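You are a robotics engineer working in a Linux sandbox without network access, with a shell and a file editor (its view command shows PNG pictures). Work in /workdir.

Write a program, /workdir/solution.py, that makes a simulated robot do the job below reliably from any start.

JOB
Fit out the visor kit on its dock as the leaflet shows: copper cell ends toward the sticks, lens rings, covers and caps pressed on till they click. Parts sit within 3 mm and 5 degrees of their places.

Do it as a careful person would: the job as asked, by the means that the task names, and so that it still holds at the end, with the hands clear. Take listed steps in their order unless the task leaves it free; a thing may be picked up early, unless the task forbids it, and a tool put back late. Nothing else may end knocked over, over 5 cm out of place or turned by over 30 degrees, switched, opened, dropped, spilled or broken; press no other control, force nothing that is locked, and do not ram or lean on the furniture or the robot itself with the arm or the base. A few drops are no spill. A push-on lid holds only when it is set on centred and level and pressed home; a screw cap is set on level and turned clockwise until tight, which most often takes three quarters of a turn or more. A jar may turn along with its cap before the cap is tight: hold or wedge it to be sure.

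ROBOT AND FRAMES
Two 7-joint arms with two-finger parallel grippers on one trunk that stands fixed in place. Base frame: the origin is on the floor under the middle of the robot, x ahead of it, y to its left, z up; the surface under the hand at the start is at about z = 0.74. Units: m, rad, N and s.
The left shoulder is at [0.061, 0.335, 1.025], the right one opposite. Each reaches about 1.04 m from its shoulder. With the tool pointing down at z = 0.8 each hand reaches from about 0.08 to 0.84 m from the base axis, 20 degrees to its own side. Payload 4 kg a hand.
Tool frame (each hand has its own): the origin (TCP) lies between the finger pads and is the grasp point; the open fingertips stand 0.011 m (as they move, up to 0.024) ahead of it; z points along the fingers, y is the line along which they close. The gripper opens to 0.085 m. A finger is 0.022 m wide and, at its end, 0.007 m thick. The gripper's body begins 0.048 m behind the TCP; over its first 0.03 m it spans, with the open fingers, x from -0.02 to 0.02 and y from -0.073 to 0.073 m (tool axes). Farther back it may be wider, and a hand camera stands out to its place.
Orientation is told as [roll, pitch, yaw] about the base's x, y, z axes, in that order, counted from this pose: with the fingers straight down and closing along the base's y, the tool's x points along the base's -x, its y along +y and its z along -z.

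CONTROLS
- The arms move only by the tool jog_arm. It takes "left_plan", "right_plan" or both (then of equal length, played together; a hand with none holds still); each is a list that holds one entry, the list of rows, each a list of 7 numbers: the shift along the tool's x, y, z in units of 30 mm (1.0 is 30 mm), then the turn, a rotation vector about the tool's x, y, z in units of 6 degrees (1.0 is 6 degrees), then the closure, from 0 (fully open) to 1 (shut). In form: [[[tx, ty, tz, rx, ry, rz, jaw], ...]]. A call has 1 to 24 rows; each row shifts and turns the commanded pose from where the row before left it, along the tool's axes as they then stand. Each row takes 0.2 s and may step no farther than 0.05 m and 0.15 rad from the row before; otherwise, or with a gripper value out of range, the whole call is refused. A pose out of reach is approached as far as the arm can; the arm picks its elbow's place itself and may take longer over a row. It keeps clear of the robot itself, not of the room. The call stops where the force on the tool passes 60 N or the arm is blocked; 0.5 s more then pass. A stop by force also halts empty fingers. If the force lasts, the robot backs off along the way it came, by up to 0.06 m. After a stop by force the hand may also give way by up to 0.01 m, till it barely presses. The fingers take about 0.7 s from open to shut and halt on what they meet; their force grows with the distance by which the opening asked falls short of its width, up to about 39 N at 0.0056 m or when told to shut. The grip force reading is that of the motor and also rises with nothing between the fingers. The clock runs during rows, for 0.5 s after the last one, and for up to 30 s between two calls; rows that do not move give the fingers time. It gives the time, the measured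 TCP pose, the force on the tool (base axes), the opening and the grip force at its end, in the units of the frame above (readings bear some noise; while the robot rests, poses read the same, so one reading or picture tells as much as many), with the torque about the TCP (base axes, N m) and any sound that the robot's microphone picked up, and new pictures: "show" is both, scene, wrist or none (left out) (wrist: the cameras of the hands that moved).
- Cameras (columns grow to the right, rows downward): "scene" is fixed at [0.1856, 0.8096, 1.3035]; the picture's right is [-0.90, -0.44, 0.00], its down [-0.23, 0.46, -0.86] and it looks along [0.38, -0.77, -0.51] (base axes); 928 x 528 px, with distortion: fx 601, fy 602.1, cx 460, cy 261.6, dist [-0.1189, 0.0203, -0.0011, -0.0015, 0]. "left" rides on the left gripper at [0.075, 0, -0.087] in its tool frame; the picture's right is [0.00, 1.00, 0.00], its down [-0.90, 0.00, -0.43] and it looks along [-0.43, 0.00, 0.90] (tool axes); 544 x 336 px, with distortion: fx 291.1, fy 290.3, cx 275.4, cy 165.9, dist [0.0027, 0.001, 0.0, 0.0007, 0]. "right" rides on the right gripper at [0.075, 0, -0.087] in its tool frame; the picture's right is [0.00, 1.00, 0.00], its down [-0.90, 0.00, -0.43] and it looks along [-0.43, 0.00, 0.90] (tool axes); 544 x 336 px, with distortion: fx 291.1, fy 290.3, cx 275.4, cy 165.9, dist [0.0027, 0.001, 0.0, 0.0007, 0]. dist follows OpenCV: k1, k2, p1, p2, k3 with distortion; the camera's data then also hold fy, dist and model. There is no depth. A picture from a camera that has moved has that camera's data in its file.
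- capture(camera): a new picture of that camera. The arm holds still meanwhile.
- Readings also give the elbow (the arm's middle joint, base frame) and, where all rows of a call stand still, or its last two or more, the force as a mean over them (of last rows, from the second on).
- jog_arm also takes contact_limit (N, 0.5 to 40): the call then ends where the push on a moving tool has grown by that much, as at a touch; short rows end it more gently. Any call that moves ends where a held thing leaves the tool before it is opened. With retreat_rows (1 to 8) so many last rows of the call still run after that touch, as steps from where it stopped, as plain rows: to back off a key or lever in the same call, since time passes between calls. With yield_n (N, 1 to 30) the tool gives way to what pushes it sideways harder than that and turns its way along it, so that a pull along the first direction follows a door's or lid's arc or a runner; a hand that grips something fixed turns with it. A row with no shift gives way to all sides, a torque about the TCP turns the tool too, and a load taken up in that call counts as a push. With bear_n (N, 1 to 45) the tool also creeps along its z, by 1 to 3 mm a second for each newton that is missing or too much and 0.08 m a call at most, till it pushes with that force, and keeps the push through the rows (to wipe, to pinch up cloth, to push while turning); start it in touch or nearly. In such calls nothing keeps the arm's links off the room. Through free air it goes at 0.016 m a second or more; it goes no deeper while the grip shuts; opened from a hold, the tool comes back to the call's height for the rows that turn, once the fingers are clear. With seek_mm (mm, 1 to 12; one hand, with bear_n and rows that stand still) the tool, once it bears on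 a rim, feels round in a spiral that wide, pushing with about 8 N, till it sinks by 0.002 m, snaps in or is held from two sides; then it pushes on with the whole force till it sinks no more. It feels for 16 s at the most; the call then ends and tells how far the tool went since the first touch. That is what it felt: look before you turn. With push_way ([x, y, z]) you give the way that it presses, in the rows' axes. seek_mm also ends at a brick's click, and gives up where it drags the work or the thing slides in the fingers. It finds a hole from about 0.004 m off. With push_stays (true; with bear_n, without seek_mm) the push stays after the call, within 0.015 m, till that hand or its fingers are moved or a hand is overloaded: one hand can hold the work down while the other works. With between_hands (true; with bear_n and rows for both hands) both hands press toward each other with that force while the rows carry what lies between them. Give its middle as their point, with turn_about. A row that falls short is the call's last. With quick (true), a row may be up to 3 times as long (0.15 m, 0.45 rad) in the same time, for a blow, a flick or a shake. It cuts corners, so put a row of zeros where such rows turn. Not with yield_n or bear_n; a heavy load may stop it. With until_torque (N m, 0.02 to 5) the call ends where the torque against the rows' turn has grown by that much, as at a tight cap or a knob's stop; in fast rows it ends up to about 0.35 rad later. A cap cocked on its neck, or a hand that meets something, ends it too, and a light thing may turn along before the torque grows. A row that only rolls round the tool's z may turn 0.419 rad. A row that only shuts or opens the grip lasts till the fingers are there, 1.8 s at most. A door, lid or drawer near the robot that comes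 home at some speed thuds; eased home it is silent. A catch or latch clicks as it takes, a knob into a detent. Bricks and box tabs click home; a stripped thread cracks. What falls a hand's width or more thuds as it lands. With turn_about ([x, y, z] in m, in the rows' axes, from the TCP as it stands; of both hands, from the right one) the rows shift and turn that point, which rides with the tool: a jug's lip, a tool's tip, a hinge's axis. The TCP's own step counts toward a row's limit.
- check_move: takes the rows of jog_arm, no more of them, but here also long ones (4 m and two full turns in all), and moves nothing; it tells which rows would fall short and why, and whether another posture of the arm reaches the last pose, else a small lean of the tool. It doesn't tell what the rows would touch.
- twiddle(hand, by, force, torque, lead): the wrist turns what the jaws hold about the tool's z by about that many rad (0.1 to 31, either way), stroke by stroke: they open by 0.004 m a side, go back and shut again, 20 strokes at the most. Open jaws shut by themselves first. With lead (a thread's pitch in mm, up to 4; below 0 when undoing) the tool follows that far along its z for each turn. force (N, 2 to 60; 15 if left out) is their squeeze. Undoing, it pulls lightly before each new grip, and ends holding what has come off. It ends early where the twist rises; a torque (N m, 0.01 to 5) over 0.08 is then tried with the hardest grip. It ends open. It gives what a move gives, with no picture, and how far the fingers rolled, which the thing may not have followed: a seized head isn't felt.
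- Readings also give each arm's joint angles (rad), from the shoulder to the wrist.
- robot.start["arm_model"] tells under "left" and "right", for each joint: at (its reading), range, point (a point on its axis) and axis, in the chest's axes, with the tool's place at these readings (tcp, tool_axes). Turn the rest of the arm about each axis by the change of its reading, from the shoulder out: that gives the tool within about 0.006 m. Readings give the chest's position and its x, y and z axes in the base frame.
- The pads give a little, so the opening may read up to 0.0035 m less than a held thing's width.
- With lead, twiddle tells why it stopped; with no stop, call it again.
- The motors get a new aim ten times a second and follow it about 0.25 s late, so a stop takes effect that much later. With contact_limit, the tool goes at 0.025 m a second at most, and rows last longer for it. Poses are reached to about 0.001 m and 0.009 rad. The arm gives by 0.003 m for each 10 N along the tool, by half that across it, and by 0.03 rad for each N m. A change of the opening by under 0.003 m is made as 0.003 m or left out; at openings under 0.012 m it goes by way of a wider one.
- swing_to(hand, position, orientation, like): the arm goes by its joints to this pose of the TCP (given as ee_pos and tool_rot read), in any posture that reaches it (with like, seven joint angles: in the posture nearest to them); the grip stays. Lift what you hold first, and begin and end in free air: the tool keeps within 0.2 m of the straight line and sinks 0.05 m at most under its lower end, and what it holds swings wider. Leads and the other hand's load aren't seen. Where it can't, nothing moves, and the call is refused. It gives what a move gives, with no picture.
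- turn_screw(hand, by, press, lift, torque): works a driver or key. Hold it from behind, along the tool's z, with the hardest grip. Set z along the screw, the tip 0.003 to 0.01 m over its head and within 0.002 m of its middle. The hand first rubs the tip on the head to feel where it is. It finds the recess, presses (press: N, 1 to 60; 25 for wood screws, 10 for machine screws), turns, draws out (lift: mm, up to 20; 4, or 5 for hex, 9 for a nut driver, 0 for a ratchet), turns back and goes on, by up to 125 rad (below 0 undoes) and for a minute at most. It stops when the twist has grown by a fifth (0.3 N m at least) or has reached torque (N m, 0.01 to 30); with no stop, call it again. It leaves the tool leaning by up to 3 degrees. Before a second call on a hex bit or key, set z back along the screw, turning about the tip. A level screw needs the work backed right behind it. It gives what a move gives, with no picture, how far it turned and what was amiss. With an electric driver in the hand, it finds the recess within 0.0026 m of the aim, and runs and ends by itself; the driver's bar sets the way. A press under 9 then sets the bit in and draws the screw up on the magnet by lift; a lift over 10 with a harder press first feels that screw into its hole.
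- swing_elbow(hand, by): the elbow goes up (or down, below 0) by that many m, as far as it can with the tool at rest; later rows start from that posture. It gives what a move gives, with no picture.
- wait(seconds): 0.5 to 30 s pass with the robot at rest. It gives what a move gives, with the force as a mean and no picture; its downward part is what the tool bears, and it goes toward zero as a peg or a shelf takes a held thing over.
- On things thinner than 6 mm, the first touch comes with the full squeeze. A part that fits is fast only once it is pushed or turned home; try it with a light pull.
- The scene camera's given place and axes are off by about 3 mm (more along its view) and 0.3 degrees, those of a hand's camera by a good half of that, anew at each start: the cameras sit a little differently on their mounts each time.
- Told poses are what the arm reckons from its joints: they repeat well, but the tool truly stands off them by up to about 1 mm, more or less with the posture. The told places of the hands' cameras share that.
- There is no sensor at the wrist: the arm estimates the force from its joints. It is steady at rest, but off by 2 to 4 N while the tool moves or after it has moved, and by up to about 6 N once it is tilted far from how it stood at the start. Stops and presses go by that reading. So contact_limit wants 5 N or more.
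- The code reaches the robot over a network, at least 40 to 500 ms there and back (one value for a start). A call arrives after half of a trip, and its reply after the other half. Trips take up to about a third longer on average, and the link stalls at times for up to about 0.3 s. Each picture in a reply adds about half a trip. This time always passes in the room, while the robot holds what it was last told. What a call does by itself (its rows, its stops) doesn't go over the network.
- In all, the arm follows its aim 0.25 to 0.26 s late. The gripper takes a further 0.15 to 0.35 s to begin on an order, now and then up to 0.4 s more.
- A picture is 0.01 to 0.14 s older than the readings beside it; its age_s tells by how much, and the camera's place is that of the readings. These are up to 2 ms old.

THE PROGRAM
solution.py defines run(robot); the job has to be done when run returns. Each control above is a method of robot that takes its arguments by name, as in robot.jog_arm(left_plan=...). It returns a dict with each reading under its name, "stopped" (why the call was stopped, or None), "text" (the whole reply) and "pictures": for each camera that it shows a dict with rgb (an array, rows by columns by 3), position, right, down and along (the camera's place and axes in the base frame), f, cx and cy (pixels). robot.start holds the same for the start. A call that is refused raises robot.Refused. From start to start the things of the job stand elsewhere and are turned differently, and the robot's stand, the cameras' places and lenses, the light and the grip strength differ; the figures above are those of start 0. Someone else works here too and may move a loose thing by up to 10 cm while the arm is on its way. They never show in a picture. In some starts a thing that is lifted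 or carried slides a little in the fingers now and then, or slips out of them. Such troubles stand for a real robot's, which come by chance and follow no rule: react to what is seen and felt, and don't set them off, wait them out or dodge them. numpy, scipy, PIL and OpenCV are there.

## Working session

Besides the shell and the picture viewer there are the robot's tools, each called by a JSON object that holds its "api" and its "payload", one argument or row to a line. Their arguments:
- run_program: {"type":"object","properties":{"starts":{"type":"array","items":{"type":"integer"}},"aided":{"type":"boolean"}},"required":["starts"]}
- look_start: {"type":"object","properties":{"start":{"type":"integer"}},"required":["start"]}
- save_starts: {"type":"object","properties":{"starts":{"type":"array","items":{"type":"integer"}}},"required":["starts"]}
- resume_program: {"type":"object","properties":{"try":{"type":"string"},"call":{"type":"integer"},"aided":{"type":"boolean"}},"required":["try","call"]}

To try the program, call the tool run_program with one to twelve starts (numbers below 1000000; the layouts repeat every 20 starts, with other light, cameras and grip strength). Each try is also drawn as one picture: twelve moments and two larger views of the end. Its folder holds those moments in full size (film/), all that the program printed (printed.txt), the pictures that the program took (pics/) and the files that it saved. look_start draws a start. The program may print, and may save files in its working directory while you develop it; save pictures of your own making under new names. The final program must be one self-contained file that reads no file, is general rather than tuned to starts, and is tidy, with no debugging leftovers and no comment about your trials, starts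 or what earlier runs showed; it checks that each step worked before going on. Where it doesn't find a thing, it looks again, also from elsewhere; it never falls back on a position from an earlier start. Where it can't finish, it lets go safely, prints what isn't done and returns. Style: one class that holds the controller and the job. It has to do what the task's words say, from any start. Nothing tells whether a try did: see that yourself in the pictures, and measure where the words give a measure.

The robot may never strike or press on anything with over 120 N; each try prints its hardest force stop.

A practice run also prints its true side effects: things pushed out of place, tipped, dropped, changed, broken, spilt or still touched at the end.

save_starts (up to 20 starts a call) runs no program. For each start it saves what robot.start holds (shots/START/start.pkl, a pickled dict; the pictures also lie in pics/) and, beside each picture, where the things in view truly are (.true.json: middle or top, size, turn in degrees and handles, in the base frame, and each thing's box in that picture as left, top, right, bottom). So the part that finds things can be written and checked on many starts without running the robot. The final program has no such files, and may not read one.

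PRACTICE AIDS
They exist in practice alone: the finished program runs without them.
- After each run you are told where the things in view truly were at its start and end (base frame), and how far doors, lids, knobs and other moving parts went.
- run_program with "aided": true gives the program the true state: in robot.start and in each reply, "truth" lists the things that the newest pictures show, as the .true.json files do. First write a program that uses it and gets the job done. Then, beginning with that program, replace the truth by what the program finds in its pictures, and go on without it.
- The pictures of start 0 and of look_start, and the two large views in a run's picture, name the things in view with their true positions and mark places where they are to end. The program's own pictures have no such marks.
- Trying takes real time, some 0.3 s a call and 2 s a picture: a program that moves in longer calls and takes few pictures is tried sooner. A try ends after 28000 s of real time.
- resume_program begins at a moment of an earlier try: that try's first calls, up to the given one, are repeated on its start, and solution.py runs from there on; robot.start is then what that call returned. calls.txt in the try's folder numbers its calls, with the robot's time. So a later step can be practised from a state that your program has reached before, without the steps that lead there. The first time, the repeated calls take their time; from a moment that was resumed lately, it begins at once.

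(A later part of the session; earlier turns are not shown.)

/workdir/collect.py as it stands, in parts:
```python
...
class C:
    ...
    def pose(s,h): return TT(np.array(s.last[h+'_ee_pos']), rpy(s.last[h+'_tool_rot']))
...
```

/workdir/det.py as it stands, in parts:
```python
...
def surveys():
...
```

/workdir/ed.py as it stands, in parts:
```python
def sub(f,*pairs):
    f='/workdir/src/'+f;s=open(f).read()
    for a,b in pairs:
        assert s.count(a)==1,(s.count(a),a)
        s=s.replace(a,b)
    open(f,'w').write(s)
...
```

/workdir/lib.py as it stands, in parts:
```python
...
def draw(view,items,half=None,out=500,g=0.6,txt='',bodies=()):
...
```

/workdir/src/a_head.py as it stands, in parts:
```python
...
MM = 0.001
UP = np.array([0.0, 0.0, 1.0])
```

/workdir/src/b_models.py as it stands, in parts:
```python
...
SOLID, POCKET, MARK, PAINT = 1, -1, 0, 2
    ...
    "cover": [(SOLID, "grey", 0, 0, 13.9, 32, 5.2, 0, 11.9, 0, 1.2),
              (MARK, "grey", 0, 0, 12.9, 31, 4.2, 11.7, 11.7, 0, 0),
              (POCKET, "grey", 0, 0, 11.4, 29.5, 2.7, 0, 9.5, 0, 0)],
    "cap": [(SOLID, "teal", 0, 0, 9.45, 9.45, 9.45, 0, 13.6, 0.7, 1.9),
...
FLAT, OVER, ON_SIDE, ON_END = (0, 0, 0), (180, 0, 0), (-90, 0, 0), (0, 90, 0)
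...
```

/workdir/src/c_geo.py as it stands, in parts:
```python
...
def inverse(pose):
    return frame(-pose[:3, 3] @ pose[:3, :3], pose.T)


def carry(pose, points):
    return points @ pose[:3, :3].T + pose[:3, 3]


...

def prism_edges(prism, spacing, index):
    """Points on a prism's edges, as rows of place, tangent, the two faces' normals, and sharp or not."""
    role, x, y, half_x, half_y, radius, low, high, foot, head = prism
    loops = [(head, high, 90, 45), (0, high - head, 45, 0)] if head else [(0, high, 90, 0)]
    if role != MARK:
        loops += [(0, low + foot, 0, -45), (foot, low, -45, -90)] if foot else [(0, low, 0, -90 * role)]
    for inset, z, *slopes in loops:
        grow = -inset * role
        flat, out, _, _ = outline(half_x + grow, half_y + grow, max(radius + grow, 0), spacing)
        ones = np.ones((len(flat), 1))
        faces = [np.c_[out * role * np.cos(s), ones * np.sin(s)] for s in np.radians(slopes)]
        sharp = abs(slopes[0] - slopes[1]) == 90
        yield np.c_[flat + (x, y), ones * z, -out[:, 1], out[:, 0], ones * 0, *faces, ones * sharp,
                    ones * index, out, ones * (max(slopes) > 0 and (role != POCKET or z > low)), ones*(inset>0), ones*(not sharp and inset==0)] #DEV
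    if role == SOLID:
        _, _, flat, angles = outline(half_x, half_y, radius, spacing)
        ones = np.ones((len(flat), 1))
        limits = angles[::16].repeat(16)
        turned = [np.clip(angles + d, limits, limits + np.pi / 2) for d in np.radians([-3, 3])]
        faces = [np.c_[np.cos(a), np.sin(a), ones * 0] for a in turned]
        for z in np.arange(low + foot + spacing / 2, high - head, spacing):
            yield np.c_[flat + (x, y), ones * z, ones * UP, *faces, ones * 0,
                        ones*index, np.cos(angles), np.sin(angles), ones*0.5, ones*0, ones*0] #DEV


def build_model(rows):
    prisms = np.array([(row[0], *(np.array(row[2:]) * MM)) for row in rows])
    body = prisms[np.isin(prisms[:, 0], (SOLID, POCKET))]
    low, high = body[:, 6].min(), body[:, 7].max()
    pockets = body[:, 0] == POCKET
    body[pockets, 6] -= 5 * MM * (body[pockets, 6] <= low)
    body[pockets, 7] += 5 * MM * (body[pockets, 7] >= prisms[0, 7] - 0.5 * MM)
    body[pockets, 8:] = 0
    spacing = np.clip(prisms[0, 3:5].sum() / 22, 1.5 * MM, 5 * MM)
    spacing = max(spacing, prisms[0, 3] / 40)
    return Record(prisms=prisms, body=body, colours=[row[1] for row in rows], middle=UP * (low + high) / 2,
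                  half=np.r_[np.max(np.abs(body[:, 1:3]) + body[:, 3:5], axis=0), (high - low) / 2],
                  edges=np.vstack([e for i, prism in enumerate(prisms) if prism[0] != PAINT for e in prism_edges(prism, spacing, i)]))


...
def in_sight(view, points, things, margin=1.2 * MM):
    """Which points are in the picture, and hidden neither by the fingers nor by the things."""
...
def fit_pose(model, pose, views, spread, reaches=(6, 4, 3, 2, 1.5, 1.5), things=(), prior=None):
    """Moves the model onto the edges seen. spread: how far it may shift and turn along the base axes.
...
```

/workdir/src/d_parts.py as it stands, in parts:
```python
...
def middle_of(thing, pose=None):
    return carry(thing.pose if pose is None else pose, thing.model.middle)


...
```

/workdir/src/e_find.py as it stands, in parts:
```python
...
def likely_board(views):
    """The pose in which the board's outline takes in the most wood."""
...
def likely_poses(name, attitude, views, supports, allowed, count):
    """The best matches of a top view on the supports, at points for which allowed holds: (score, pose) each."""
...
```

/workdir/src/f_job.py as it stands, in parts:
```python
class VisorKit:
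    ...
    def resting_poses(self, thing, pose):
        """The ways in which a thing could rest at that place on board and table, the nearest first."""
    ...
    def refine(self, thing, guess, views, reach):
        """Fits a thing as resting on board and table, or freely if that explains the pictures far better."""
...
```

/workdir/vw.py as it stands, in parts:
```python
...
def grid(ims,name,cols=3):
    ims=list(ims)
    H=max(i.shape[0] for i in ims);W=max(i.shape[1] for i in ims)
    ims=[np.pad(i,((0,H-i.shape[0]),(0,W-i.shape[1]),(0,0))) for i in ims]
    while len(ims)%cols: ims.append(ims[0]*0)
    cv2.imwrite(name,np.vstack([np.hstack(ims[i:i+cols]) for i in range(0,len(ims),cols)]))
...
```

```bash
cd /workdir && for f in build.py det.py dv.py close.py lib.py ed.py both.sh resume.py x2.py show.py offline.py; do echo "=== $f"; cat $f; done; ls runs; cat src/r_state.py | cut -c1-200
```

```text
=== build.py
import sys,glob,re
mode=sys.argv[1]
s=''.join(open(f).read() for f in sorted(glob.glob('/workdir/src/[a-f]_*.py')))
if mode=='final':
    s=''.join(l for l in s.splitlines(True) if '#DEV' not in l)
else:
    if mode=='aided': s+=open('/workdir/src/z_aided.py').read()
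    s+=open('/workdir/src/z_debug.py').read()
    for f in sys.argv[2:]: s+=open(f).read()
open('/workdir/solution.py','w').write(s);compile(s,'solution.py','exec');print(len(s.splitlines()),'lines')
=== det.py
from show import *
from types import SimpleNamespace as NS
NAME={'charging dock':'dock','trial visor':'visor','face pad':'pad','control wand':'wand','battery cell':'cell','cell cover':'cover','stick cap':'cap','red lens ring':'red ring','blue lens ring':'blue ring','power pack':'pack','visor kit board':'board'}
VERB=int(os.environ.get('VERB',0));SC={}
def note(s,*a):
    if a[0]=='FOUND': SC.setdefault(a[1],[]).append(a[2])
    if VERB: print(*[round(float(x),2) if isinstance(x,(float,np.floating)) else x for x in a])
VisorKit.note=note
ST=logs()[0][1][0]['state']
def surveys():
    for f in sorted(glob.glob('runs/00[78]*/log.pkl')+glob.glob('runs/012*/log.pkl')):
        nm=f.split('/')[1]
        def get(f=f,nm=nm):
            L=pickle.load(open(f,'rb'));k=VisorKit(NS(start=ST))
            for h in HANDS: k.tool[h]=k.rest_pose(h)
            if nm<'009': es=L[1:9];vs=[V(e,nm) for e in es]
            else: es=L[:8];vs=[make_view(e['pic'],e['opening'],[x for x in L if x['hand']==e['hand']][-1]['mount']) for e in es]
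            T=list({(t['name'],tuple(np.round(t['centre'],2))):t for e in es for t in e['truth'] if t['name'] in NAME}.values())
            return k,vs,T
        yield nm,get
def compare(k,T):
    out=[];seen={}
    for th in [k.board,k.dock,*sorted(k.parts,key=lambda part:(part.kind=="cover",-part.model.half.max()))]:
        i=seen[th.name]=seen.get(th.name,-1)+1;sc=SC[th.name][i]
        if th.pose is None: out.append(f'!{th.name} none');continue
        t=min([t for t in T if NAME[t['name']]==th.name],key=lambda t:np.linalg.norm(t['centre']-middle_of(th)))
        d=(middle_of(th)-t['centre'])/MM;P=th.pose[:3,:3]@(turn([np.pi/2,0,0]) if th.kind=='cell' else np.eye(3))
        tl=np.degrees(tilt_of(P[:,2]));yaw=np.degrees(np.arctan2(-P[0,1],P[1,1]));per={'cover':180,'pack':180,'cell':180 if t['tilt']>90 else 360}.get(th.kind,360)
        dy=0 if th.kind in('cap','ring') else (yaw-t['yaw']+per/2)%per-per/2
        bad=np.linalg.norm(d)>3.3 or abs(dy)>3 or (abs(tl-t['tilt'])>3 and th.kind!='cell') or sc<.4 and th is not k.board
        if bad: out.append('%s %.2f d%s yaw%.0f tilt %.0f/%d'%(th.name,sc,np.round(d).astype(int),dy,tl,t['tilt']))
    return out
if __name__=='__main__':
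  for i,(nm,get) in enumerate(surveys()):
    if (sys.argv[1] in('0','1') and i%2==int(sys.argv[1])) or nm in sys.argv[1:]:
        k,vs,T=get();t0=time.time();SC.clear();k.find_all(vs);print(nm,round(time.time()-t0),'; '.join(compare(k,T)),flush=True)
=== dv.py
from det import *
import det
G=dict(surveys());ims=[]
for arg in sys.argv[1:]:
    nm,name=arg.split(':');nm=[n for n in G if n.endswith(nm.replace('_','_start'))][0];name=name.replace('_',' ')
    k,vs,T=G[nm]();k.board.pose=fit_pose(k.board.model,likely_board(vs)[1],vs,(0.005,0.005,0.0002,1e-4,1e-4,0.02))[0]
    print('==',nm,name,[(t['centre'],t['tilt']) for t in T if NAME[t['name']]==name])
    for th in [k.dock,*sorted(k.parts,key=lambda part:(part.kind=="cover",-part.model.half.max()))]:
        det.VERB=th.name==name
        if th.name==name or th.model.half.max()>.06 or name=='cover':
            sc,th.pose=k.search(th,vs,USUAL.get(th.kind,[FLAT]))
        if th.name==name:
            print('->',sc)
            for v in sorted([v for v in vs if in_sight(v,middle_of(th)[None],[])[0]],key=lambda v:np.linalg.norm(v.pose[:3,3]-middle_of(th)))[:2]: ims.append(draw(v,[(th.model,th.pose)],out=300,txt=nm[4:]+' %.2f'%sc))
grid(ims,'v/a.png',6)
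=== close.py
# close-up benchmark: free fit and refine from a perturbed true pose, on flat-lying parts
from det import *
import collections
P=pickle.load(open('poses.pkl','rb'));R=collections.defaultdict(list);rng=np.random.default_rng(0)
for nm,L in logs():
    k=VisorKit(NS(start=ST));free=[k.board,k.dock,*k.parts]
    for n,p in P[nm]: [t for t in free if t.name==n and t.pose is None][0].pose=p
    for i in range(9,len(L)-1,2):
        es=L[i:i+2];vs=[V(e,nm) for e in es];tcp=vs[0].tool[:3,3]
        for t in es[1]['truth']:
            if NAME.get(t['name']) in(None,'board','dock') or t['tilt']>0 and t['name']!='battery cell' or np.linalg.norm((t['centre']-tcp)[:2])>.07: continue
            th=min([x for x in k.parts if x.name==NAME[t['name']]],key=lambda x:np.linalg.norm(middle_of(x)-t['centre']))
            if np.linalg.norm(middle_of(th)-t['centre'])>.005 or abs(th.pose[2,2] if th.kind=='cell' else 0)>.03: continue
            if not any(np.linalg.norm(np.subtract(u['centre'],t['centre']))<.001 for u in es[0]['truth']): continue
            g=k.resting_poses(th,th.pose)[0];z=middle_of(th,g)[2];g2=spun(th,shifted(g,rng.normal(0,.001,3)),rng.normal(0,.02,3))
            f,sh=fit_pose(th.model,g2,vs,(.005,)*3+(.1,)*3,np.geomspace(7,1.5,6),k.things(th));f=unrolled(th,f)
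            sc,p=k.judge(th,g2,vs)
            R[th.kind].append((np.degrees(np.linalg.norm(f[2,:3]-g[2,:3])),(middle_of(th,f)[2]-z)/MM,np.linalg.norm((middle_of(th,f)-t['centre'])[:2])/MM,sh,np.linalg.norm((middle_of(th,p)-t['centre'])[:2])/MM,np.degrees(np.linalg.norm(p[2,:3]-g[2,:3])),sc))
for kd,a in sorted(R.items()):
    a=np.array(a);print('%-6s %2d free tilt %.1f/%.1f z %.2f±%.2f xy %.2f share %.2f/%.2f | judge xy %.2f/%.1f tilt %.1f score %.2f/%.2f'%(kd,len(a),np.median(a[:,0]),a[:,0].max(),a[:,1].mean(),a[:,1].std(),np.median(a[:,2]),np.median(a[:,3]),a[:,3].min(),np.median(a[:,4]),a[:,4].max(),a[:,5].max(),np.median(a[:,6]),a[:,6].min()))
=== lib.py
import pickle,glob,numpy as np,cv2,sys,time,os
from vw import grid
np.set_printoptions(precision=2,suppress=True,linewidth=200)
for _f in sorted(glob.glob('/workdir/src/[a-f]_*.py')): exec(compile(open(_f).read(),_f,'exec'))
KIND={'charging dock':'dock','trial visor':'visor','face pad':'pad','control wand':'wand','battery cell':'cell','cell cover':'cover','stick cap':'cap','red lens ring':'ring','blue lens ring':'ring','power pack':'pack'}
def logs(): return [(f.split('/')[-2],pickle.load(open(f,'rb'))) for f in sorted(glob.glob('/workdir/runs/00[78]*/log.pkl'))]
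def V(e): return make_view(e['pic'],e['state'][e['hand']+'_opening'])
def tpose(t):
    k=KIND[t['name']];R=turn([0,0,np.radians(t['yaw'])])
    if k=='cell': R=R@turn([-np.pi/2,0,0]);h=0.025
    else: h=t['size'][2]/2
    return frame(np.array(t['centre'])-R[:,2]*h,R)
def draw(view,items,half=None,out=500,g=0.6,txt='',bodies=()):
    P=np.vstack([project(view,carry(p,m.edges[:,:3])) for m,p in items[:1]])
    c=(P.min(0)+P.max(0))/2;half=half or (P.max(0)-P.min(0)).max()/2+10;f=out/2/half
    M=np.array([[f,0,out/2-f*c[0]],[0,f,out/2-f*c[1]]])
    im=cv2.warpAffine(view.image[:,:,::-1].copy(),M,(out,out),flags=cv2.INTER_CUBIC)
    im=(255*(np.clip(im,0,255)/255)**g).astype(np.uint8)
    for m,p in items:
        E=visible_edges(view,m,p,bodies)
        if not len(E): continue
        for u in project(view,carry(p,E[:,:3]))*f+M[:,2]: cv2.circle(im,(int(u[0]*16),int(u[1]*16)),16,(0,0,255),-1,cv2.LINE_AA,4)
    return cv2.putText(im,str(txt),(5,18),0,0.55,(0,255,255),2)
JAWS=frame(axes=turn([-np.pi/2,0,0]))
MOUNTS=pickle.load(open('/workdir/mounts.pkl','rb')) if os.path.exists('/workdir/mounts.pkl') else {}
def V(e,nm=None): return make_view(e['pic'],e['state'][e['hand']+'_opening'],MOUNTS.get((nm,e['hand']),CAMERA_IN_TOOL))
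def jawview(L,h):
    es=[e for e in L[1:9] if e['hand']==h];v=make_view(es[0]['pic'])
    v.image=np.mean([make_view(e['pic']).image for e in es],axis=0);v.pose=CAMERA_IN_TOOL;return v
=== ed.py
def sub(f,*pairs):
    f='/workdir/src/'+f;s=open(f).read()
    for a,b in pairs:
        assert s.count(a)==1,(s.count(a),a)
        s=s.replace(a,b)
    open(f,'w').write(s)
def span(f,a,b,new):
    f='/workdir/src/'+f;s=open(f).read();i=s.index(a);j=s.index(b,i) if b else len(s)
    open(f,'w').write(s[:i]+new+s[j:])
=== both.sh
export OMP_NUM_THREADS=1 OPENBLAS_NUM_THREADS=1
python3 "$@" 0 > /tmp/o0.txt 2>&1 & python3 "$@" 1 > /tmp/o1.txt 2>&1; wait; cat /tmp/o0.txt /tmp/o1.txt
=== resume.py
"""python3 resume.py RUN n  -> writes src/r_state.py: restore(kit) with the state logged at capture call n"""
import sys,pickle,numpy as np
run,n=sys.argv[1],int(sys.argv[2])
L=pickle.load(open(f'/workdir/runs/{run}/log.pkl','rb'))
e=[e for e in L if e['n']==n][0]
mounts={h:[x for x in L if x['hand']==h][-1]['mount'].tolist() for h in('left','right')}
things=[(a,b.tolist()) for a,b in e['things']]
hold=e['hold'] and (e['hand'],e['hold'][0],e['hold'][1].tolist(),e['opening'])
open('/workdir/src/r_state.py','w').write(f'''
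def restore(k):
    mounts={mounts};things={things};hold={hold}
    k.mount={{h:np.array(m) for h,m in mounts.items()}}
    free=[k.board,k.dock,*k.parts]
    for name,p in things:
        t=[t for t in free if t.name==name and t.pose is None][0];t.pose=np.array(p)
    k.furnish()
    for h in HANDS: k.jaws[h]=WIDE_OPEN
    if hold:
        part=[t for t in free if t.name==hold[1] and t.pose is None][0]
        k.hold=Record(hand=hold[0],part=part,pose=np.array(hold[2]),width=round(hold[3],3));k.jaws[hold[0]]=0
        part.pose=k.tool[hold[0]]@k.hold.pose
    for seat in k.seats:
        for part in k.parts:
            if part.name==seat.name and not part.seat and not(k.hold and part is k.hold.part) and np.linalg.norm(seat_error(part,part.pose,seat)[0])<0.007:
                part.seat,seat.part,seat.done=seat,part,True
''')
=== x2.py
def tr(self,hand,p,names=('face pad','trial visor')):
    v=self.look(hand);self.note([(t['name'][-5:],t['centre'],t['yaw'],t['tilt'],t['foot_top_z']) for t in v.truth if t['name'] in names and np.linalg.norm(t['centre']-p[:3,3])<.12])
def exp(self):
    restore(self);hand='right';hold=self.hold;part=hold.part
    seat=[s for s in self.seats if s.name=='pad'][0]
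    local=seat.poses[0]
    up=seat.host.pose[:3,2];tool=seat.host.pose@local@inverse(hold.pose)
    self.line(hand, shifted(tool, up * 0.014))
    self.line(hand, shifted(tool, -up * 0.002), stride=0.002, contact_limit=8)
    self.report(hand, tool, "touch");tr(self,hand,tool)
    self.bear(hand,up,10,seek_mm=4);self.report(hand,tool,'seek');self.note(self.state['text'][-900:]);tr(self,hand,tool)
    self.ease_off(hand,up);self.report(hand,tool,'eased')
    self.let_go(hand,up);tr(self,hand,tool)
VisorKit.run=exp
=== show.py
from lib import *
def load(run): return pickle.load(open(f'/workdir/runs/{run}/log.pkl','rb'))
def LV(e): return make_view(e['pic'],e['opening'],e['mount'])
def sheet(run,ts,cols=3,g=0.75,zoom=1):
    L=load(run);ims=[]
    for t in ts:
        e=min(L,key=lambda e:abs(e['t']-t));im=(255*(e['pic']['rgb'][:,:,::-1]/255.)**g).astype(np.uint8)
        if zoom>1:
            w,h=544//zoom,336//zoom;im=cv2.resize(im[190-h//2:190+h//2,275-w//2:275+w//2],(544,336),interpolation=cv2.INTER_CUBIC)
        ims.append(cv2.putText(np.ascontiguousarray(im),'%.0f %s #%d'%(e['t'],e['hand'],e['n']),(5,18),0,0.6,(0,255,255),2))
    grid(ims,'/workdir/v/a.png',cols)
if __name__=='__main__': sheet(sys.argv[1],[float(x) for x in sys.argv[2:]],zoom=int(os.environ.get('Z',1)))
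=== offline.py
from lib import *
exec(open('src/z_aided.py').read())
VisorKit.note=lambda s,*a: VERB and print('   ',*[round(float(x),2) if isinstance(x,float) else x for x in a])
VERB=0
from types import SimpleNamespace as NS
def kit(nm,L):
    k=VisorKit(NS(start=L[0]['state']))
    for h in HANDS: k.tool[h]=k.rest_pose(h)
    vs=[V(e,nm) for e in L[1:9]]
    for v,e in zip(vs,L[1:9]): v.truth=e['truth']
    return k,vs
if __name__=='__main__':
  for nm,L in logs()[int(sys.argv[1])::int(sys.argv[2])]:
    t0=time.time();k,vs=kit(nm,L);k.find_all(vs);out=[]
    for name,*_ in STEPS:
        for it in range(6):
            seats=[s for s in k.seats if s.name==name and not s.done];parts=[p for p in k.parts if p.name==name and not p.seat]
            if not seats: break
            p=k.next_move(parts[0],seats)
            if not p: out.append(name+' NONE');p=NS(goal=seats[0].host.pose@seats[0].poses[0],seat=seats[0])
            else: out.append('%s%s %s %.1f %d/%d'%(name,'' if p.seat else '*',p.hand[0],p.cost,np.degrees(tilt_of(-(parts[0].pose@p.grip)[:3,2])),np.degrees(tilt_of(-(p.goal@p.grip)[:3,2]))))
            parts[0].pose=p.goal
            if p.seat: p.seat.done=True;parts[0].seat=p.seat
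            else:
                r=resting_frame(parts[0],p.goal);parts[0].pose=unrolled(parts[0],frame(r[:3,3],turn(unit(np.cross(r[:3,2],UP))*tilt_of(r[:3,2])))@frame(-r[:3,3])@p.goal)
    print(nm,round(time.time()-t0),'; '.join(out),flush=True)
002_start12
003_start0
004_start0
005_start11
006_start11
007_start16
007_start5
008_start0
008_start1
008_start10
008_start12
008_start15
008_start18
008_start19
008_start2
008_start3
008_start4
008_start6
008_start8
009_start1
009_start2
010_start1
011_start1
012_start12
012_start13
012_start14
012_start15
012_start17
012_start2
012_start7
012_start9
013_start14
014_start14
015_start14
016_start9

def restore(k):
    mounts={'left': [[-0.0009991994169443758, -0.9027845793968816, -0.43009185623971147, 0.07568443539440455], [0.9999985548142668, -0.0014936486167517215, 0.0008120241298655327, 0.0003927720122537541
    k.mount={h:np.array(m) for h,m in mounts.items()}
    free=[k.board,k.dock,*k.parts]
    for name,p in things:
        t=[t for t in free if t.name==name and t.pose is None][0];t.pose=np.array(p)
    k.furnish()
    for h in HANDS: k.jaws[h]=WIDE_OPEN
    if hold:
        part=[t for t in free if t.name==hold[1] and t.pose is None][0]
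        k.hold=Record(hand=hold[0],part=part,pose=np.array(hold[2]),width=round(hold[3],3));k.jaws[hold[0]]=0
        part.pose=k.tool[hold[0]]@k.hold.pose
    for seat in k.seats:
        for part in k.parts:
            if part.name==seat.name and not part.seat and not(k.hold and part is k.hold.part) and np.linalg.norm(seat_error(part,part.pose,seat)[0])<0.007:
                part.seat,seat.part,seat.done=seat,part,True
```

View /workdir/start0/pics/000_scene.png

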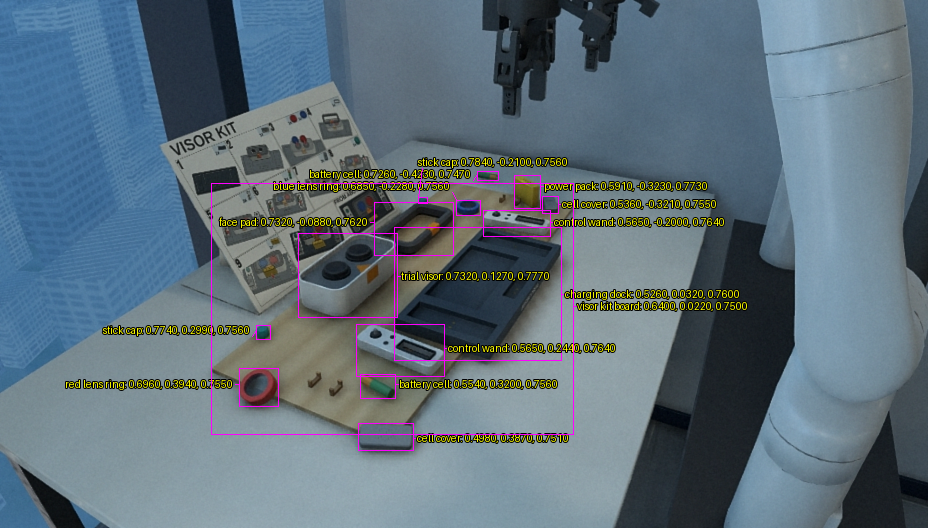

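```bash
cd /workdir && cat runs/012_start14/notes.txt | cut -c1-170 | sed -n 1,140p; ls runs/012_start14
```

```text
29 calibrated left [-1.33  0.33  0.67] 1.0
45 calibrated right [ 2.02 -0.05 -1.96] 0.99
45 found dock [2.65 0.28 0.37] 2.9 3 0.9
45 found visor [ 2.09  0.06 -0.04] 0.0002 0 0.79
45 found blue ring [ 2.16 -0.62 -0.1 ] 0.0004 0 0.85
45 found red ring [ 2.07  0.26 -0.35] 0.0 0 0.85
45 found pad [ 2.1  -0.53  0.01] 0.0002 0 0.92
45 found wand [ 2.25  0.22 -0.39] 0.0001 0 0.83
45 found wand [ 2.09 -0.37  0.18] 0.0001 0 0.89
45 found cell [ 2.74  0.45 -0.51] 0.0 0 0.88
45 found cell [ 1.98 -0.48 -0.11] 0.0 0 1.0
45 found cover [ 1.39  0.05 -0.42] 21.87 21 0.81
45 found cover [ 2.25 -0.54  0.75] 3.77 0 0.81
45 found cap [ 1.78  0.03 -0.5 ] 0.0004 0 1.0
45 found cap [ 2.1  -0.45 -0.32] 0.0015 0 0.91
45 found pack [ 1.44 -0.78  0.13] 0.0001 0 0.85
45 plan visor left 1.53 0.014 True 10.0
55 found visor [1.17 0.39 0.46] 0.0002 0 0.84
55 plan visor left 1.5 0.014 True 10.0
59 found visor [1.23 0.37 0.03] 0.0002 0 0.81
59 plan visor left 1.5 0.014 True 10.0
63 found visor [1.44 0.2  0.45] 0.0003 0 0.87
72 gripped 0.04 [0.3, -1.5, 4.7] [ 0.23 -0.12  1.91]
78 hold [-0.29 -0.03  1.21] [-0.33  0.33 -0.18] 0.81
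78 hold [-0.05  0.11  0.26] [-0.11  0.07 -0.03] 0.82
78 host dock [-0.71  0.63 -0.51] [0.24 0.68 0.12] 0.82
80 hold [ 0.02 -0.01  0.09] [-0.07  0.08 -0.02] 0.79
80 host dock [-0.04 -0.08 -0.  ] [ 0.04 -0.01  0.02] 0.8
84     touch [0.38 0.52 0.36] [-0.8, 0.4, 3.4] 0.04  {}
86     press8 [0.48 0.32 0.36] [-0.7, 0.9, 6.5] 0.04  {}
90     eased [-0.22  0.72  1.36] [-0.2, 0.3, -1.0] 0.04  {}
97 host dock [-0.36 -0.38 -0.02] [-0.4  -0.48 -0.01] 0.86
97 seated visor [-0.35  0.01  0.46] 0.31 0.89 0
97 plan blue ring right 0.9 0.014 True 0.0004
107 found blue ring [ 1.01 -0.6  -0.09] 0.0 0 0.78
116 gripped 0.0487 [0.5, -0.2, 1.1] [-0.23 -0.15 -0.06]
123 hold [-0.37  0.   -0.42] [ 0.01  0.11 -0.  ] 0.82
123 hold [ 0.2  -0.05 -0.36] [ 0.23 -0.08 -0.  ] 0.79
123 host visor [ 0.01 -1.02  0.2 ] [ 0.16 -0.02 -0.24] 0.78
125 hold [ 0.15 -0.01 -0.23] [0.13 0.22 0.  ] 0.78
125 host visor [-0.06  0.02  0.04] [-0.06  0.06 -0.  ] 0.79
128     touch [0.3  0.46 1.95] [-0.8, -1.5, 6.6] 0.0487  {}
131     press12 [2.5  0.26 0.85] [-0.1, -2.0, 10.9] 0.0487  {}
134     press22 [ 2.7   0.16 -1.15] [-4.5, -5.3, 21.9] 0.0493  {'heard': 'snap'}
137     eased [ 1.3   0.56 -0.65] [0.9, -1.3, 2.5] 0.0493  {}
144 host visor [-0.28  0.62 -0.04] [-0.08  0.01 -0.  ] 0.82
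144 seated blue ring [0.19 0.15 0.44] 0.23 0.87 1
144 plan red ring left 1.19 0.014 True 10.0
155 found red ring [ 1.28  0.57 -0.11] 0.0 0 0.84
163 gripped 0.0487 [0.2, -0.9, 1.0] [0.57 0.2  1.22]
173 hold [-0.94  0.09  0.02] [-0.01  0.06 -0.01] 0.79
173 hold [-0.09 -0.08  0.19] [-0.05  0.36 -0.03] 0.83
173 host visor [-0.89  1.26 -0.18] [-0.21  0.2   0.28] 0.84
175 hold [ 0.04 -0.   -0.14] [0.05 0.04 0.04] 0.8
175 host visor [-0.01  0.04 -0.  ] [-0.02  0.03 -0.03] 0.83
179     touch [-0.17 -0.36  1.71] [-1.0, -2.2, 3.2] 0.0487 stopped in row 8 (left hand): the force on the tool changed  {'stopped in row 8 (left hand)': "the force on the
182     press12 [ 0.23 -0.56  1.61] [-2.7, -0.5, 11.5] 0.0487  {}
184     press22 [ 0.63 -0.86  1.41] [-4.5, 1.5, 22.1] 0.0487  {}
187     press32 [ 2.33 -1.36 -3.59] [-4.9, 2.5, 28.9] 0.0487  {}
190     eased [ 0.63 -0.36 -1.99] [0.9, -1.4, 1.5] 0.0487  {}
198     ftouch [ 0.48 -0.45  1.83] [-0.5, -0.9, 5.8] 0.0336  {}
201     fpress25 [ 3.18 -1.15  0.93] [-1.6, 1.8, 25.8] 0.0345  {}
203     fpress35 [ 2.48 -1.35 -0.07] [-2.6, 2.4, 35.3] 0.0348  {'heard': 'snap'}
213 host visor [ 0.72 -1.42  0.17] [0.01 0.02 0.27] 0.86
213 seated red ring [-0.03 -0.08  0.19] 0.36 0.86 1
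213 plan pad right 1.12 0.014 True 0.0002
224 found pad [ 0.8  -0.17  0.12] 0.0001 0 0.86
232 gripped 0.0148 [0.5, 0.6, 0.1] [-0.38  0.28  0.66]
238 hold [-0.74 -0.01  0.34] [0.27 0.18 0.05] 0.8
238 hold [-0.   -0.01 -0.04] [0.07 0.01 0.  ] 0.79
238 host visor [ 0.87 -0.04 -0.07] [ 0.03 -0.18 -0.33] 0.85
240 hold [-0.04 -0.05 -0.17] [ 0.24 -0.02  0.01] 0.89
240 host visor [-0.03  0.01  0.07] [ 0.1  -0.16  0.07] 0.87
244     touch [ 0.36 -0.22  3.97] [-1.3, -0.7, 1.2] 0.0148 stopped in row 8 (right hand): the force on the tool changed {'stopped in row 8 (right hand)': "the force on th
247     press8 [-0.04  0.18  1.17] [-2.1, -2.2, 7.1] 0.0148  {}
250     eased [-0.04  0.08  1.27] [-0.3, -0.9, 1.4] 0.0148  {}
258 host visor [ 0.36  0.57 -0.14] [ 0.12  0.17 -0.11] 0.86
258 seated pad [-0.16 -0.    0.08] 0.31 0.79 0
258 plan wand left 0.6 0.014 True 0.0001
268 found wand [1.42 0.42 0.05] 0.0001 0 0.84
276 gripped 0.04 [-0.6, -0.5, 1.7] [-0.17  0.78  0.67]
281 hold [ 0.16  0.41 -0.03] [0.09 1.04 0.33] 0.8
281 hold [ 0.01 -0.   -0.05] [ 0.07  0.13 -0.04] 0.84
281 host dock [ 0.28 -0.21  1.02] [-0.09 -0.16 -0.04] 0.84
282 hold [ 0.02 -0.01 -0.01] [ 0.15 -0.02 -0.02] 0.82
282 host dock [ 0.05 -0.03  0.31] [-0.16 -0.14  0.03] 0.83
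286     touch [-0.38  0.34 -0.01] [-1.4, -1.2, 2.6] 0.04  {}
289     press8 [ 0.02 -0.16 -0.11] [-2.3, -0.6, 7.3] 0.04  {}
292     eased [-0.08  0.14  0.69] [0.1, -1.6, -0.6] 0.04  {}
300 host dock [ 0.17 -0.05 -0.04] [-0.02 -0.14  0.1 ] 0.9
300 seated wand [ 0.02 -0.07 -0.85] 1.35 0.78 0
300 plan wand right 0.58 0.014 True 0.0001
307 found wand [ 1.51 -0.51  0.58] 1.51 0 0.85
314 gripped 0.04 [-0.5, 0.4, 1.4] [ 0.5  -0.38 -0.08]
320 hold [-0.93 -0.14 -0.58] [ 0.17  0.04 -0.22] 0.77
320 hold [ 0.01 -0.01 -0.08] [ 0.37  0.02 -0.07] 0.76
320 host dock [ 0.09 -0.95  0.48] [ 0.32 -0.03 -0.17] 0.82
322 hold [-0.    0.01 -0.02] [ 0.39  0.06 -0.02] 0.78
322 host dock [0.08 0.06 0.09] [ 0.13 -0.06 -0.05] 0.82
326     touch [ 0.06  0.22 -0.84] [-0.9, -0.2, 4.0] 0.04  {}
328     press8 [ 0.16  0.32 -0.84] [-1.3, -0.6, 7.4] 0.04  {}
332     eased [0.76 0.32 0.26] [0.7, 0.9, 1.6] 0.04  {}
339 host dock [ 0.17  0.28 -0.05] [-0.48 -0.    0.11] 0.8
339 seated wand [ 0.06 -0.47 -1.67] 1.18 0.83 0
339 plan cell left 1.25 0.014 True 10.0
347 found cell [ 1.91  0.77 -0.15] 0.0001 0 0.95
356 gripped 0.0139 [-0.9, -3.0, 0.8] [-0.05 -0.59  0.58]
363 hold [-0.46  0.03  0.02] [ 0.    0.57 -0.02] 0.95
363 hold [ 0.08  0.07 -0.14] [0.02 0.4  0.36] 0.91
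363 host wand [-0.74  0.56 -0.34] [0.14 0.03 0.15] 0.84
365 hold [ 0.26  0.01 -0.37] [0.   0.36 0.01] 0.76
365 host wand [-0.11  0.13  0.11] [ 0.07  0.06 -0.04] 0.82
369     touch [ 0.52 -0.16  7.56] [-1.6, -2.0, 3.8] 0.0139 stopped in row 8 (left hand): the force on the tool changed  {'stopped in row 8 (left hand)': "the force on the
371     press8 [ 0.72 -0.26  7.16] [-1.1, -2.3, 7.5] 0.0139  {}
375     eased [ 0.02 -0.06  7.86] [-1.1, -2.5, 1.0] 0.0139  {}
383     ftouch [-0.31 -0.03  0.99] [-0.7, -0.8, 4.7] 0.0  {}
385     fpress10 [ 0.89 -0.33  0.29] [-1.6, -0.1, 9.5] 0.0  {}
388     fpress20 [ 1.09 -0.43 -0.11] [-5.1, 0.8, 20.5] 0.0  {}
391     fpress30 [ 1.59 -0.23 -0.41] [-7.9, 1.6, 29.6] 0.0  {}
393     fpress40 [ 2.99 -1.13 -2.31] [-7.3, 0.1, 35.4] 0.0  {}
403 host wand [0.64 0.37 0.2 ] [ 0.21 -0.19  0.06] 0.85
403 seated cell [-0.02 -0.8   1.03] 1.74 0.81 0
403 TROUBLE no grip on the cell
403 TROUBLE no grip on the cell
403 TROUBLE no grip on the cell
403 TROUBLE no grip on the cell
403 TROUBLE no grip on the cell
403 TROUBLE no grip on the cell
403 TROUBLE no grip on the cell
403 plan cover left 1.35 0.014 True 21.17
415 found cover [ 0.63 -0.93 -0.5 ] 28.23 21 0.81
415 plan cover left 1.93 0.014 True 18.43
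421 found cover [ 0.75 -0.83 -4.43] 17.09 21 0.9
429 gripped 0.0647 [-0.5, -2.2, 5.1] [0.72 1.06 2.31]
440 hold [-1.08  0.01 -0.18] [ 0.31 -0.08 -0.78] 0.85
440 hold [ 0.26  0.02 -0.3 ] [ 0.27 -0.16 -0.47] 0.85
440 host wand [-0.06 -0.15 -0.2 ] [ 0.32 -0.39 -0.11] 0.82
442 hold [-0.04 -0.11 -0.01] [ 0.15 -0.04  0.36] 0.88
442 host wand [-0.02 -0.07  0.04] [-0.02 -0.09 -0.02] 0.78
445     touch [0.35 0.26 0.47] [-1.3, -1.7, 6.5] 0.0647  {}
calls.txt
film
film.png
log.pkl
notes.txt
pics
printed.txt
solution.py
texts.txt
```

```bash
cd /workdir && cat > e1.py <<'E'
from ed import *
sub('b_models.py',('''              (MARK, "grey", 0, 0, 12.9, 31, 4.2, 11.7, 11.7, 0, 0),
''','''              (MARK, "grey", 0, 0, 12.8, 30.9, 4.1, 11.8, 11.8, 0, 0),
              (MARK, "grey", 0, 0, 13.9, 32, 5.2, 10.7, 10.7, 0, 0),
'''))
sub('c_geo.py',('''        yield np.c_[flat + (x, y), ones * z, -out[:, 1], out[:, 0], ones * 0, *faces, ones * sharp,
                    ones * index, out, ones * (max(slopes) > 0 and (role != POCKET or z > low)), ones*(inset>0), ones*(not sharp and inset==0)] #DEV
''','''        yield np.c_[flat + (x, y), ones * z, -out[:, 1], out[:, 0], ones * 0, *faces, ones * sharp]
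'''),('''            yield np.c_[flat + (x, y), ones * z, ones * UP, *faces, ones * 0,
                        ones*index, np.cos(angles), np.sin(angles), ones*0.5, ones*0, ones*0] #DEV
''','''            yield np.c_[flat + (x, y), ones * z, ones * UP, *faces, ones * 0]
'''),('def prism_edges(prism, spacing, index):','def prism_edges(prism, spacing):'),
('''    return Record(prisms=prisms, body=body, colours=[row[1] for row in rows], middle=UP * (low + high) / 2,
                  half=np.r_[np.max(np.abs(body[:, 1:3]) + body[:, 3:5], axis=0), (high - low) / 2],
                  edges=np.vstack([e for i, prism in enumerate(prisms) if prism[0] != PAINT for e in prism_edges(prism, spacing, i)]))
''','''    edges = np.vstack([loop for prism in prisms if prism[0] != PAINT for loop in prism_edges(prism, spacing)])
    return Record(prisms=prisms, body=body, colours=[row[1] for row in rows], edges=edges, middle=UP * (low + high) / 2,
                  half=np.r_[np.max(np.abs(body[:, 1:3]) + body[:, 3:5], axis=0), (high - low) / 2])
'''))
E
python3 e1.py; (OMP_NUM_THREADS=1 python3 close.py > /tmp/c.txt 2>&1 &) ; OMP_NUM_THREADS=1 python3 dv.py 8_2:cell 8_15:cell | cut -c1-150; sleep 20; cat /tmp/c.txt
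```

```text
== 008_start2 cell [([0.465, 0.162, 0.747], 4), ([0.724, -0.343, 0.753], 16)]
 peak 0.75
   refine cell 0.82 0.29 18.5 [ -1.79  -2.09 -11.64]
  cand cell 0.29 0.13 [ 726.13 -342.92  752.29] [ 0.   -0.97  0.23]
 peak 0.7
   refine cell 0.79 0.8 0.75 [-0.    0.01 -0.03]
  cand cell 0.8 0.62 [464.63 162.35 747.44] [ 0. -1.  0.]
-> 0.6162002957884257
 peak 0.75
   refine cell 0.82 0.29 18.5 [ -1.79  -2.09 -11.64]
  cand cell 0.29 0.13 [ 726.13 -342.92  752.29] [ 0.   -0.97  0.23]
 peak 0.35
   refine cell 0.67 0.59 12.05 [0.12 0.   0.02]
  cand cell 0.59 0.16 [ 723.18 -357.43  747.15] [ 0. -1.  0.]
 peak 0.26
   refine cell 0.22 0.22 3.8 [ 1.28 -2.05 -2.36]
  cand cell 0.22 0.06 [707.21 -81.19 756.46] [-0. -1.  0.]
 peak 0.26
   refine cell 0.25 0.24 3.94 [-0.52  0.06 -3.1 ]
  cand cell 0.24 0.06 [688.29 -56.15 756.43] [ 0. -1.  0.]
   refine cell 0.63 0.58 8.44 [ 0.11 -2.68 -3.89]
  cand cell 0.58 0.16 [ 723.21 -357.29  747.15] [ 0. -1.  0.]
   refine cell 0.61 0.59 4.05 [ 0.09 -1.65 -2.67]
  cand cell 0.59 0.16 [ 723.22 -357.28  747.15] [ 0. -1.  0.]
   refine cell 0.58 0.58 2.21 [ 0.1  -1.78 -2.67]
  cand cell 0.58 0.16 [ 723.22 -357.23  747.16] [ 0. -1.  0.]
   refine cell 0.68 0.58 12.01 [ 0.06 -0.15  0.09]
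  cand cell 0.58 0.16 [ 723.22 -357.24  747.16] [ 0. -1.  0.]
-> 0.15942141336075574
== 008_start15 cell [([0.699, 0.347, 0.755], 19), ([0.622, -0.421, 0.747], 112)]
 peak 0.75
   refine cell 0.85 0.85 0.98 [-0.02 -0.2  -0.85]
  cand cell 0.85 0.64 [ 622.3  -420.89  746.87] [-0. -1.  0.]
 peak 0.67
   refine cell 0.76 0.38 14.98 [-3.1   0.07 -1.6 ]
  cand cell 0.38 0.17 [702.74 348.42 753.74] [-0.   -0.95 -0.3 ]
-> 0.6426935048424692
 peak 0.67
   refine cell 0.76 0.38 14.98 [-3.1   0.07 -1.6 ]
  cand cell 0.38 0.17 [702.74 348.42 753.74] [-0.   -0.95 -0.3 ]
 peak 0.44
   refine cell 0.53 0.52 3.87 [-0.14 -1.71 -0.36]
  cand cell 0.52 0.19 [699.04 332.9  756.01] [ 0.   -1.    0.01]
 peak 0.28
   refine cell 0.32 0.36 2.27 [-0.05  0.77 -4.01]
  cand cell 0.36 0 [ 624.6  -414.38  747.91] [-0. -1.  0.]
 peak 0.25
   refine cell 0.15 0.19 0.22 [-0.56 -0.44 -1.64]
  cand cell 0.19 0.04 [ 682.62 -149.01  755.73] [ 0. -1.  0.]
   refine cell 0.48 0.36 1.95 [ 1.45 -0.15  8.46]
  cand cell 0.36 0.13 [699.42 332.69 755.81] [ 0.   -1.    0.01]
   refine cell 0.44 0.52 0.91 [-0.26 -0.12  6.42]
  cand cell 0.52 0.19 [699.03 332.91 756.01] [ 0.   -1.    0.01]
   refine cell 0.74 0.52 1.59 [0.65 0.16 8.79]
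  cand cell 0.64 0.22 [699.69 333.07 764.79] [ 0.   -1.   -0.02]
   refine cell 0.61 0.52 8.14 [-0.35 -1.27 -4.37]
  cand cell 0.52 0.19 [699.04 332.88 756.01] [ 0.   -1.    0.01]
-> 0.21514082766200604
```

```bash
cd /workdir && cat /tmp/c.txt; cat > t.py <<'E'
from det import *
import det
G=dict(surveys());ims=[]
for nm,c in(('008_start2',(.724,-.343,.753)),('008_start15',(.699,.347,.755))):
    k,vs,T=G[nm]();k.board.pose=fit_pose(k.board.model,likely_board(vs)[1],vs,(0.005,0.005,0.0002,1e-4,1e-4,0.02))[0]
    th=[p for p in k.parts if p.kind=='cell'][0]
    pk=likely_poses('cell',ON_SIDE,vs,[k.board],k.is_vacant,4);g=min(pk,key=lambda p:np.linalg.norm(middle_of(th,p[1])-c))[1]
    near=[v for v in vs if in_sight(v,np.array([c]),[])[0]]
    print(len(near),carry(inverse(k.board.pose),np.array(c)),g[:3,2],[t for t in T if t['name']=='visor kit board'][0]['centre'],k.board.pose[:3,3])
    rs=k.resting_poses(th,g);print([(middle_of(th,r)/MM,r[:3,2]) for r in rs])
    p,s=k.refine(th,g,near,4)
    for v in near[:2]:
        ims+=[draw(v,[(th.model,g),(k.board.model,k.board.pose)],out=330,half=40,txt='guess'),draw(v,[(th.model,p)],out=330,half=40,txt='fit')]
grid(ims,'v/a.png',4)
E
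python3 t.py
```

```text
cap    17 free tilt 1.3/5.7 z 0.10±0.85 xy 0.82 share 0.99/0.89 | judge xy 0.87/1.7 tilt 0.0 score 0.88/0.78
cell   27 free tilt 0.3/1.2 z 0.27±1.84 xy 1.11 share 0.89/0.78 | judge xy 1.10/2.2 tilt 1.3 score 0.76/0.15
cover  17 free tilt 3.0/9.4 z -0.58±1.01 xy 1.27 share 0.71/0.63 | judge xy 0.88/2.5 tilt 0.1 score 0.65/0.49
pack   15 free tilt 0.3/0.5 z 0.54±0.44 xy 0.81 share 0.93/0.83 | judge xy 0.66/1.4 tilt 0.1 score 0.91/0.74
pad     1 free tilt 0.3/0.3 z 0.12±0.00 xy 0.25 share 0.76/0.76 | judge xy 0.25/0.3 tilt 0.0 score 0.59/0.59
ring   18 free tilt 0.4/7.4 z -0.05±0.87 xy 0.71 share 0.76/0.53 | judge xy 0.74/1.7 tilt 0.1 score 0.63/0.41
visor   3 free tilt 0.2/0.3 z -0.13±0.56 xy 1.20 share 0.80/0.79 | judge xy 1.14/1.6 tilt 0.1 score 0.73/0.63
wand   19 free tilt 0.5/1.5 z -0.49±0.53 xy 0.82 share 0.82/0.68 | judge xy 0.70/1.8 tilt 0.2 score 0.64/0.52
2 [0.38 0.08 0.01] [0.08 1.   0.  ] [0.648, 0.039, 0.75] [0.65 0.04 0.74]
[(array([ 724.  , -342.  ,  752.79]), array([0.22, 0.94, 0.24]))]
2 [-0.37  0.06  0.02] [0. 1. 0.] [0.64, -0.028, 0.75] [ 0.64 -0.03  0.74]
[(array([700.  , 350.  , 753.64]), array([-0.2 ,  0.94, -0.27]))]
```

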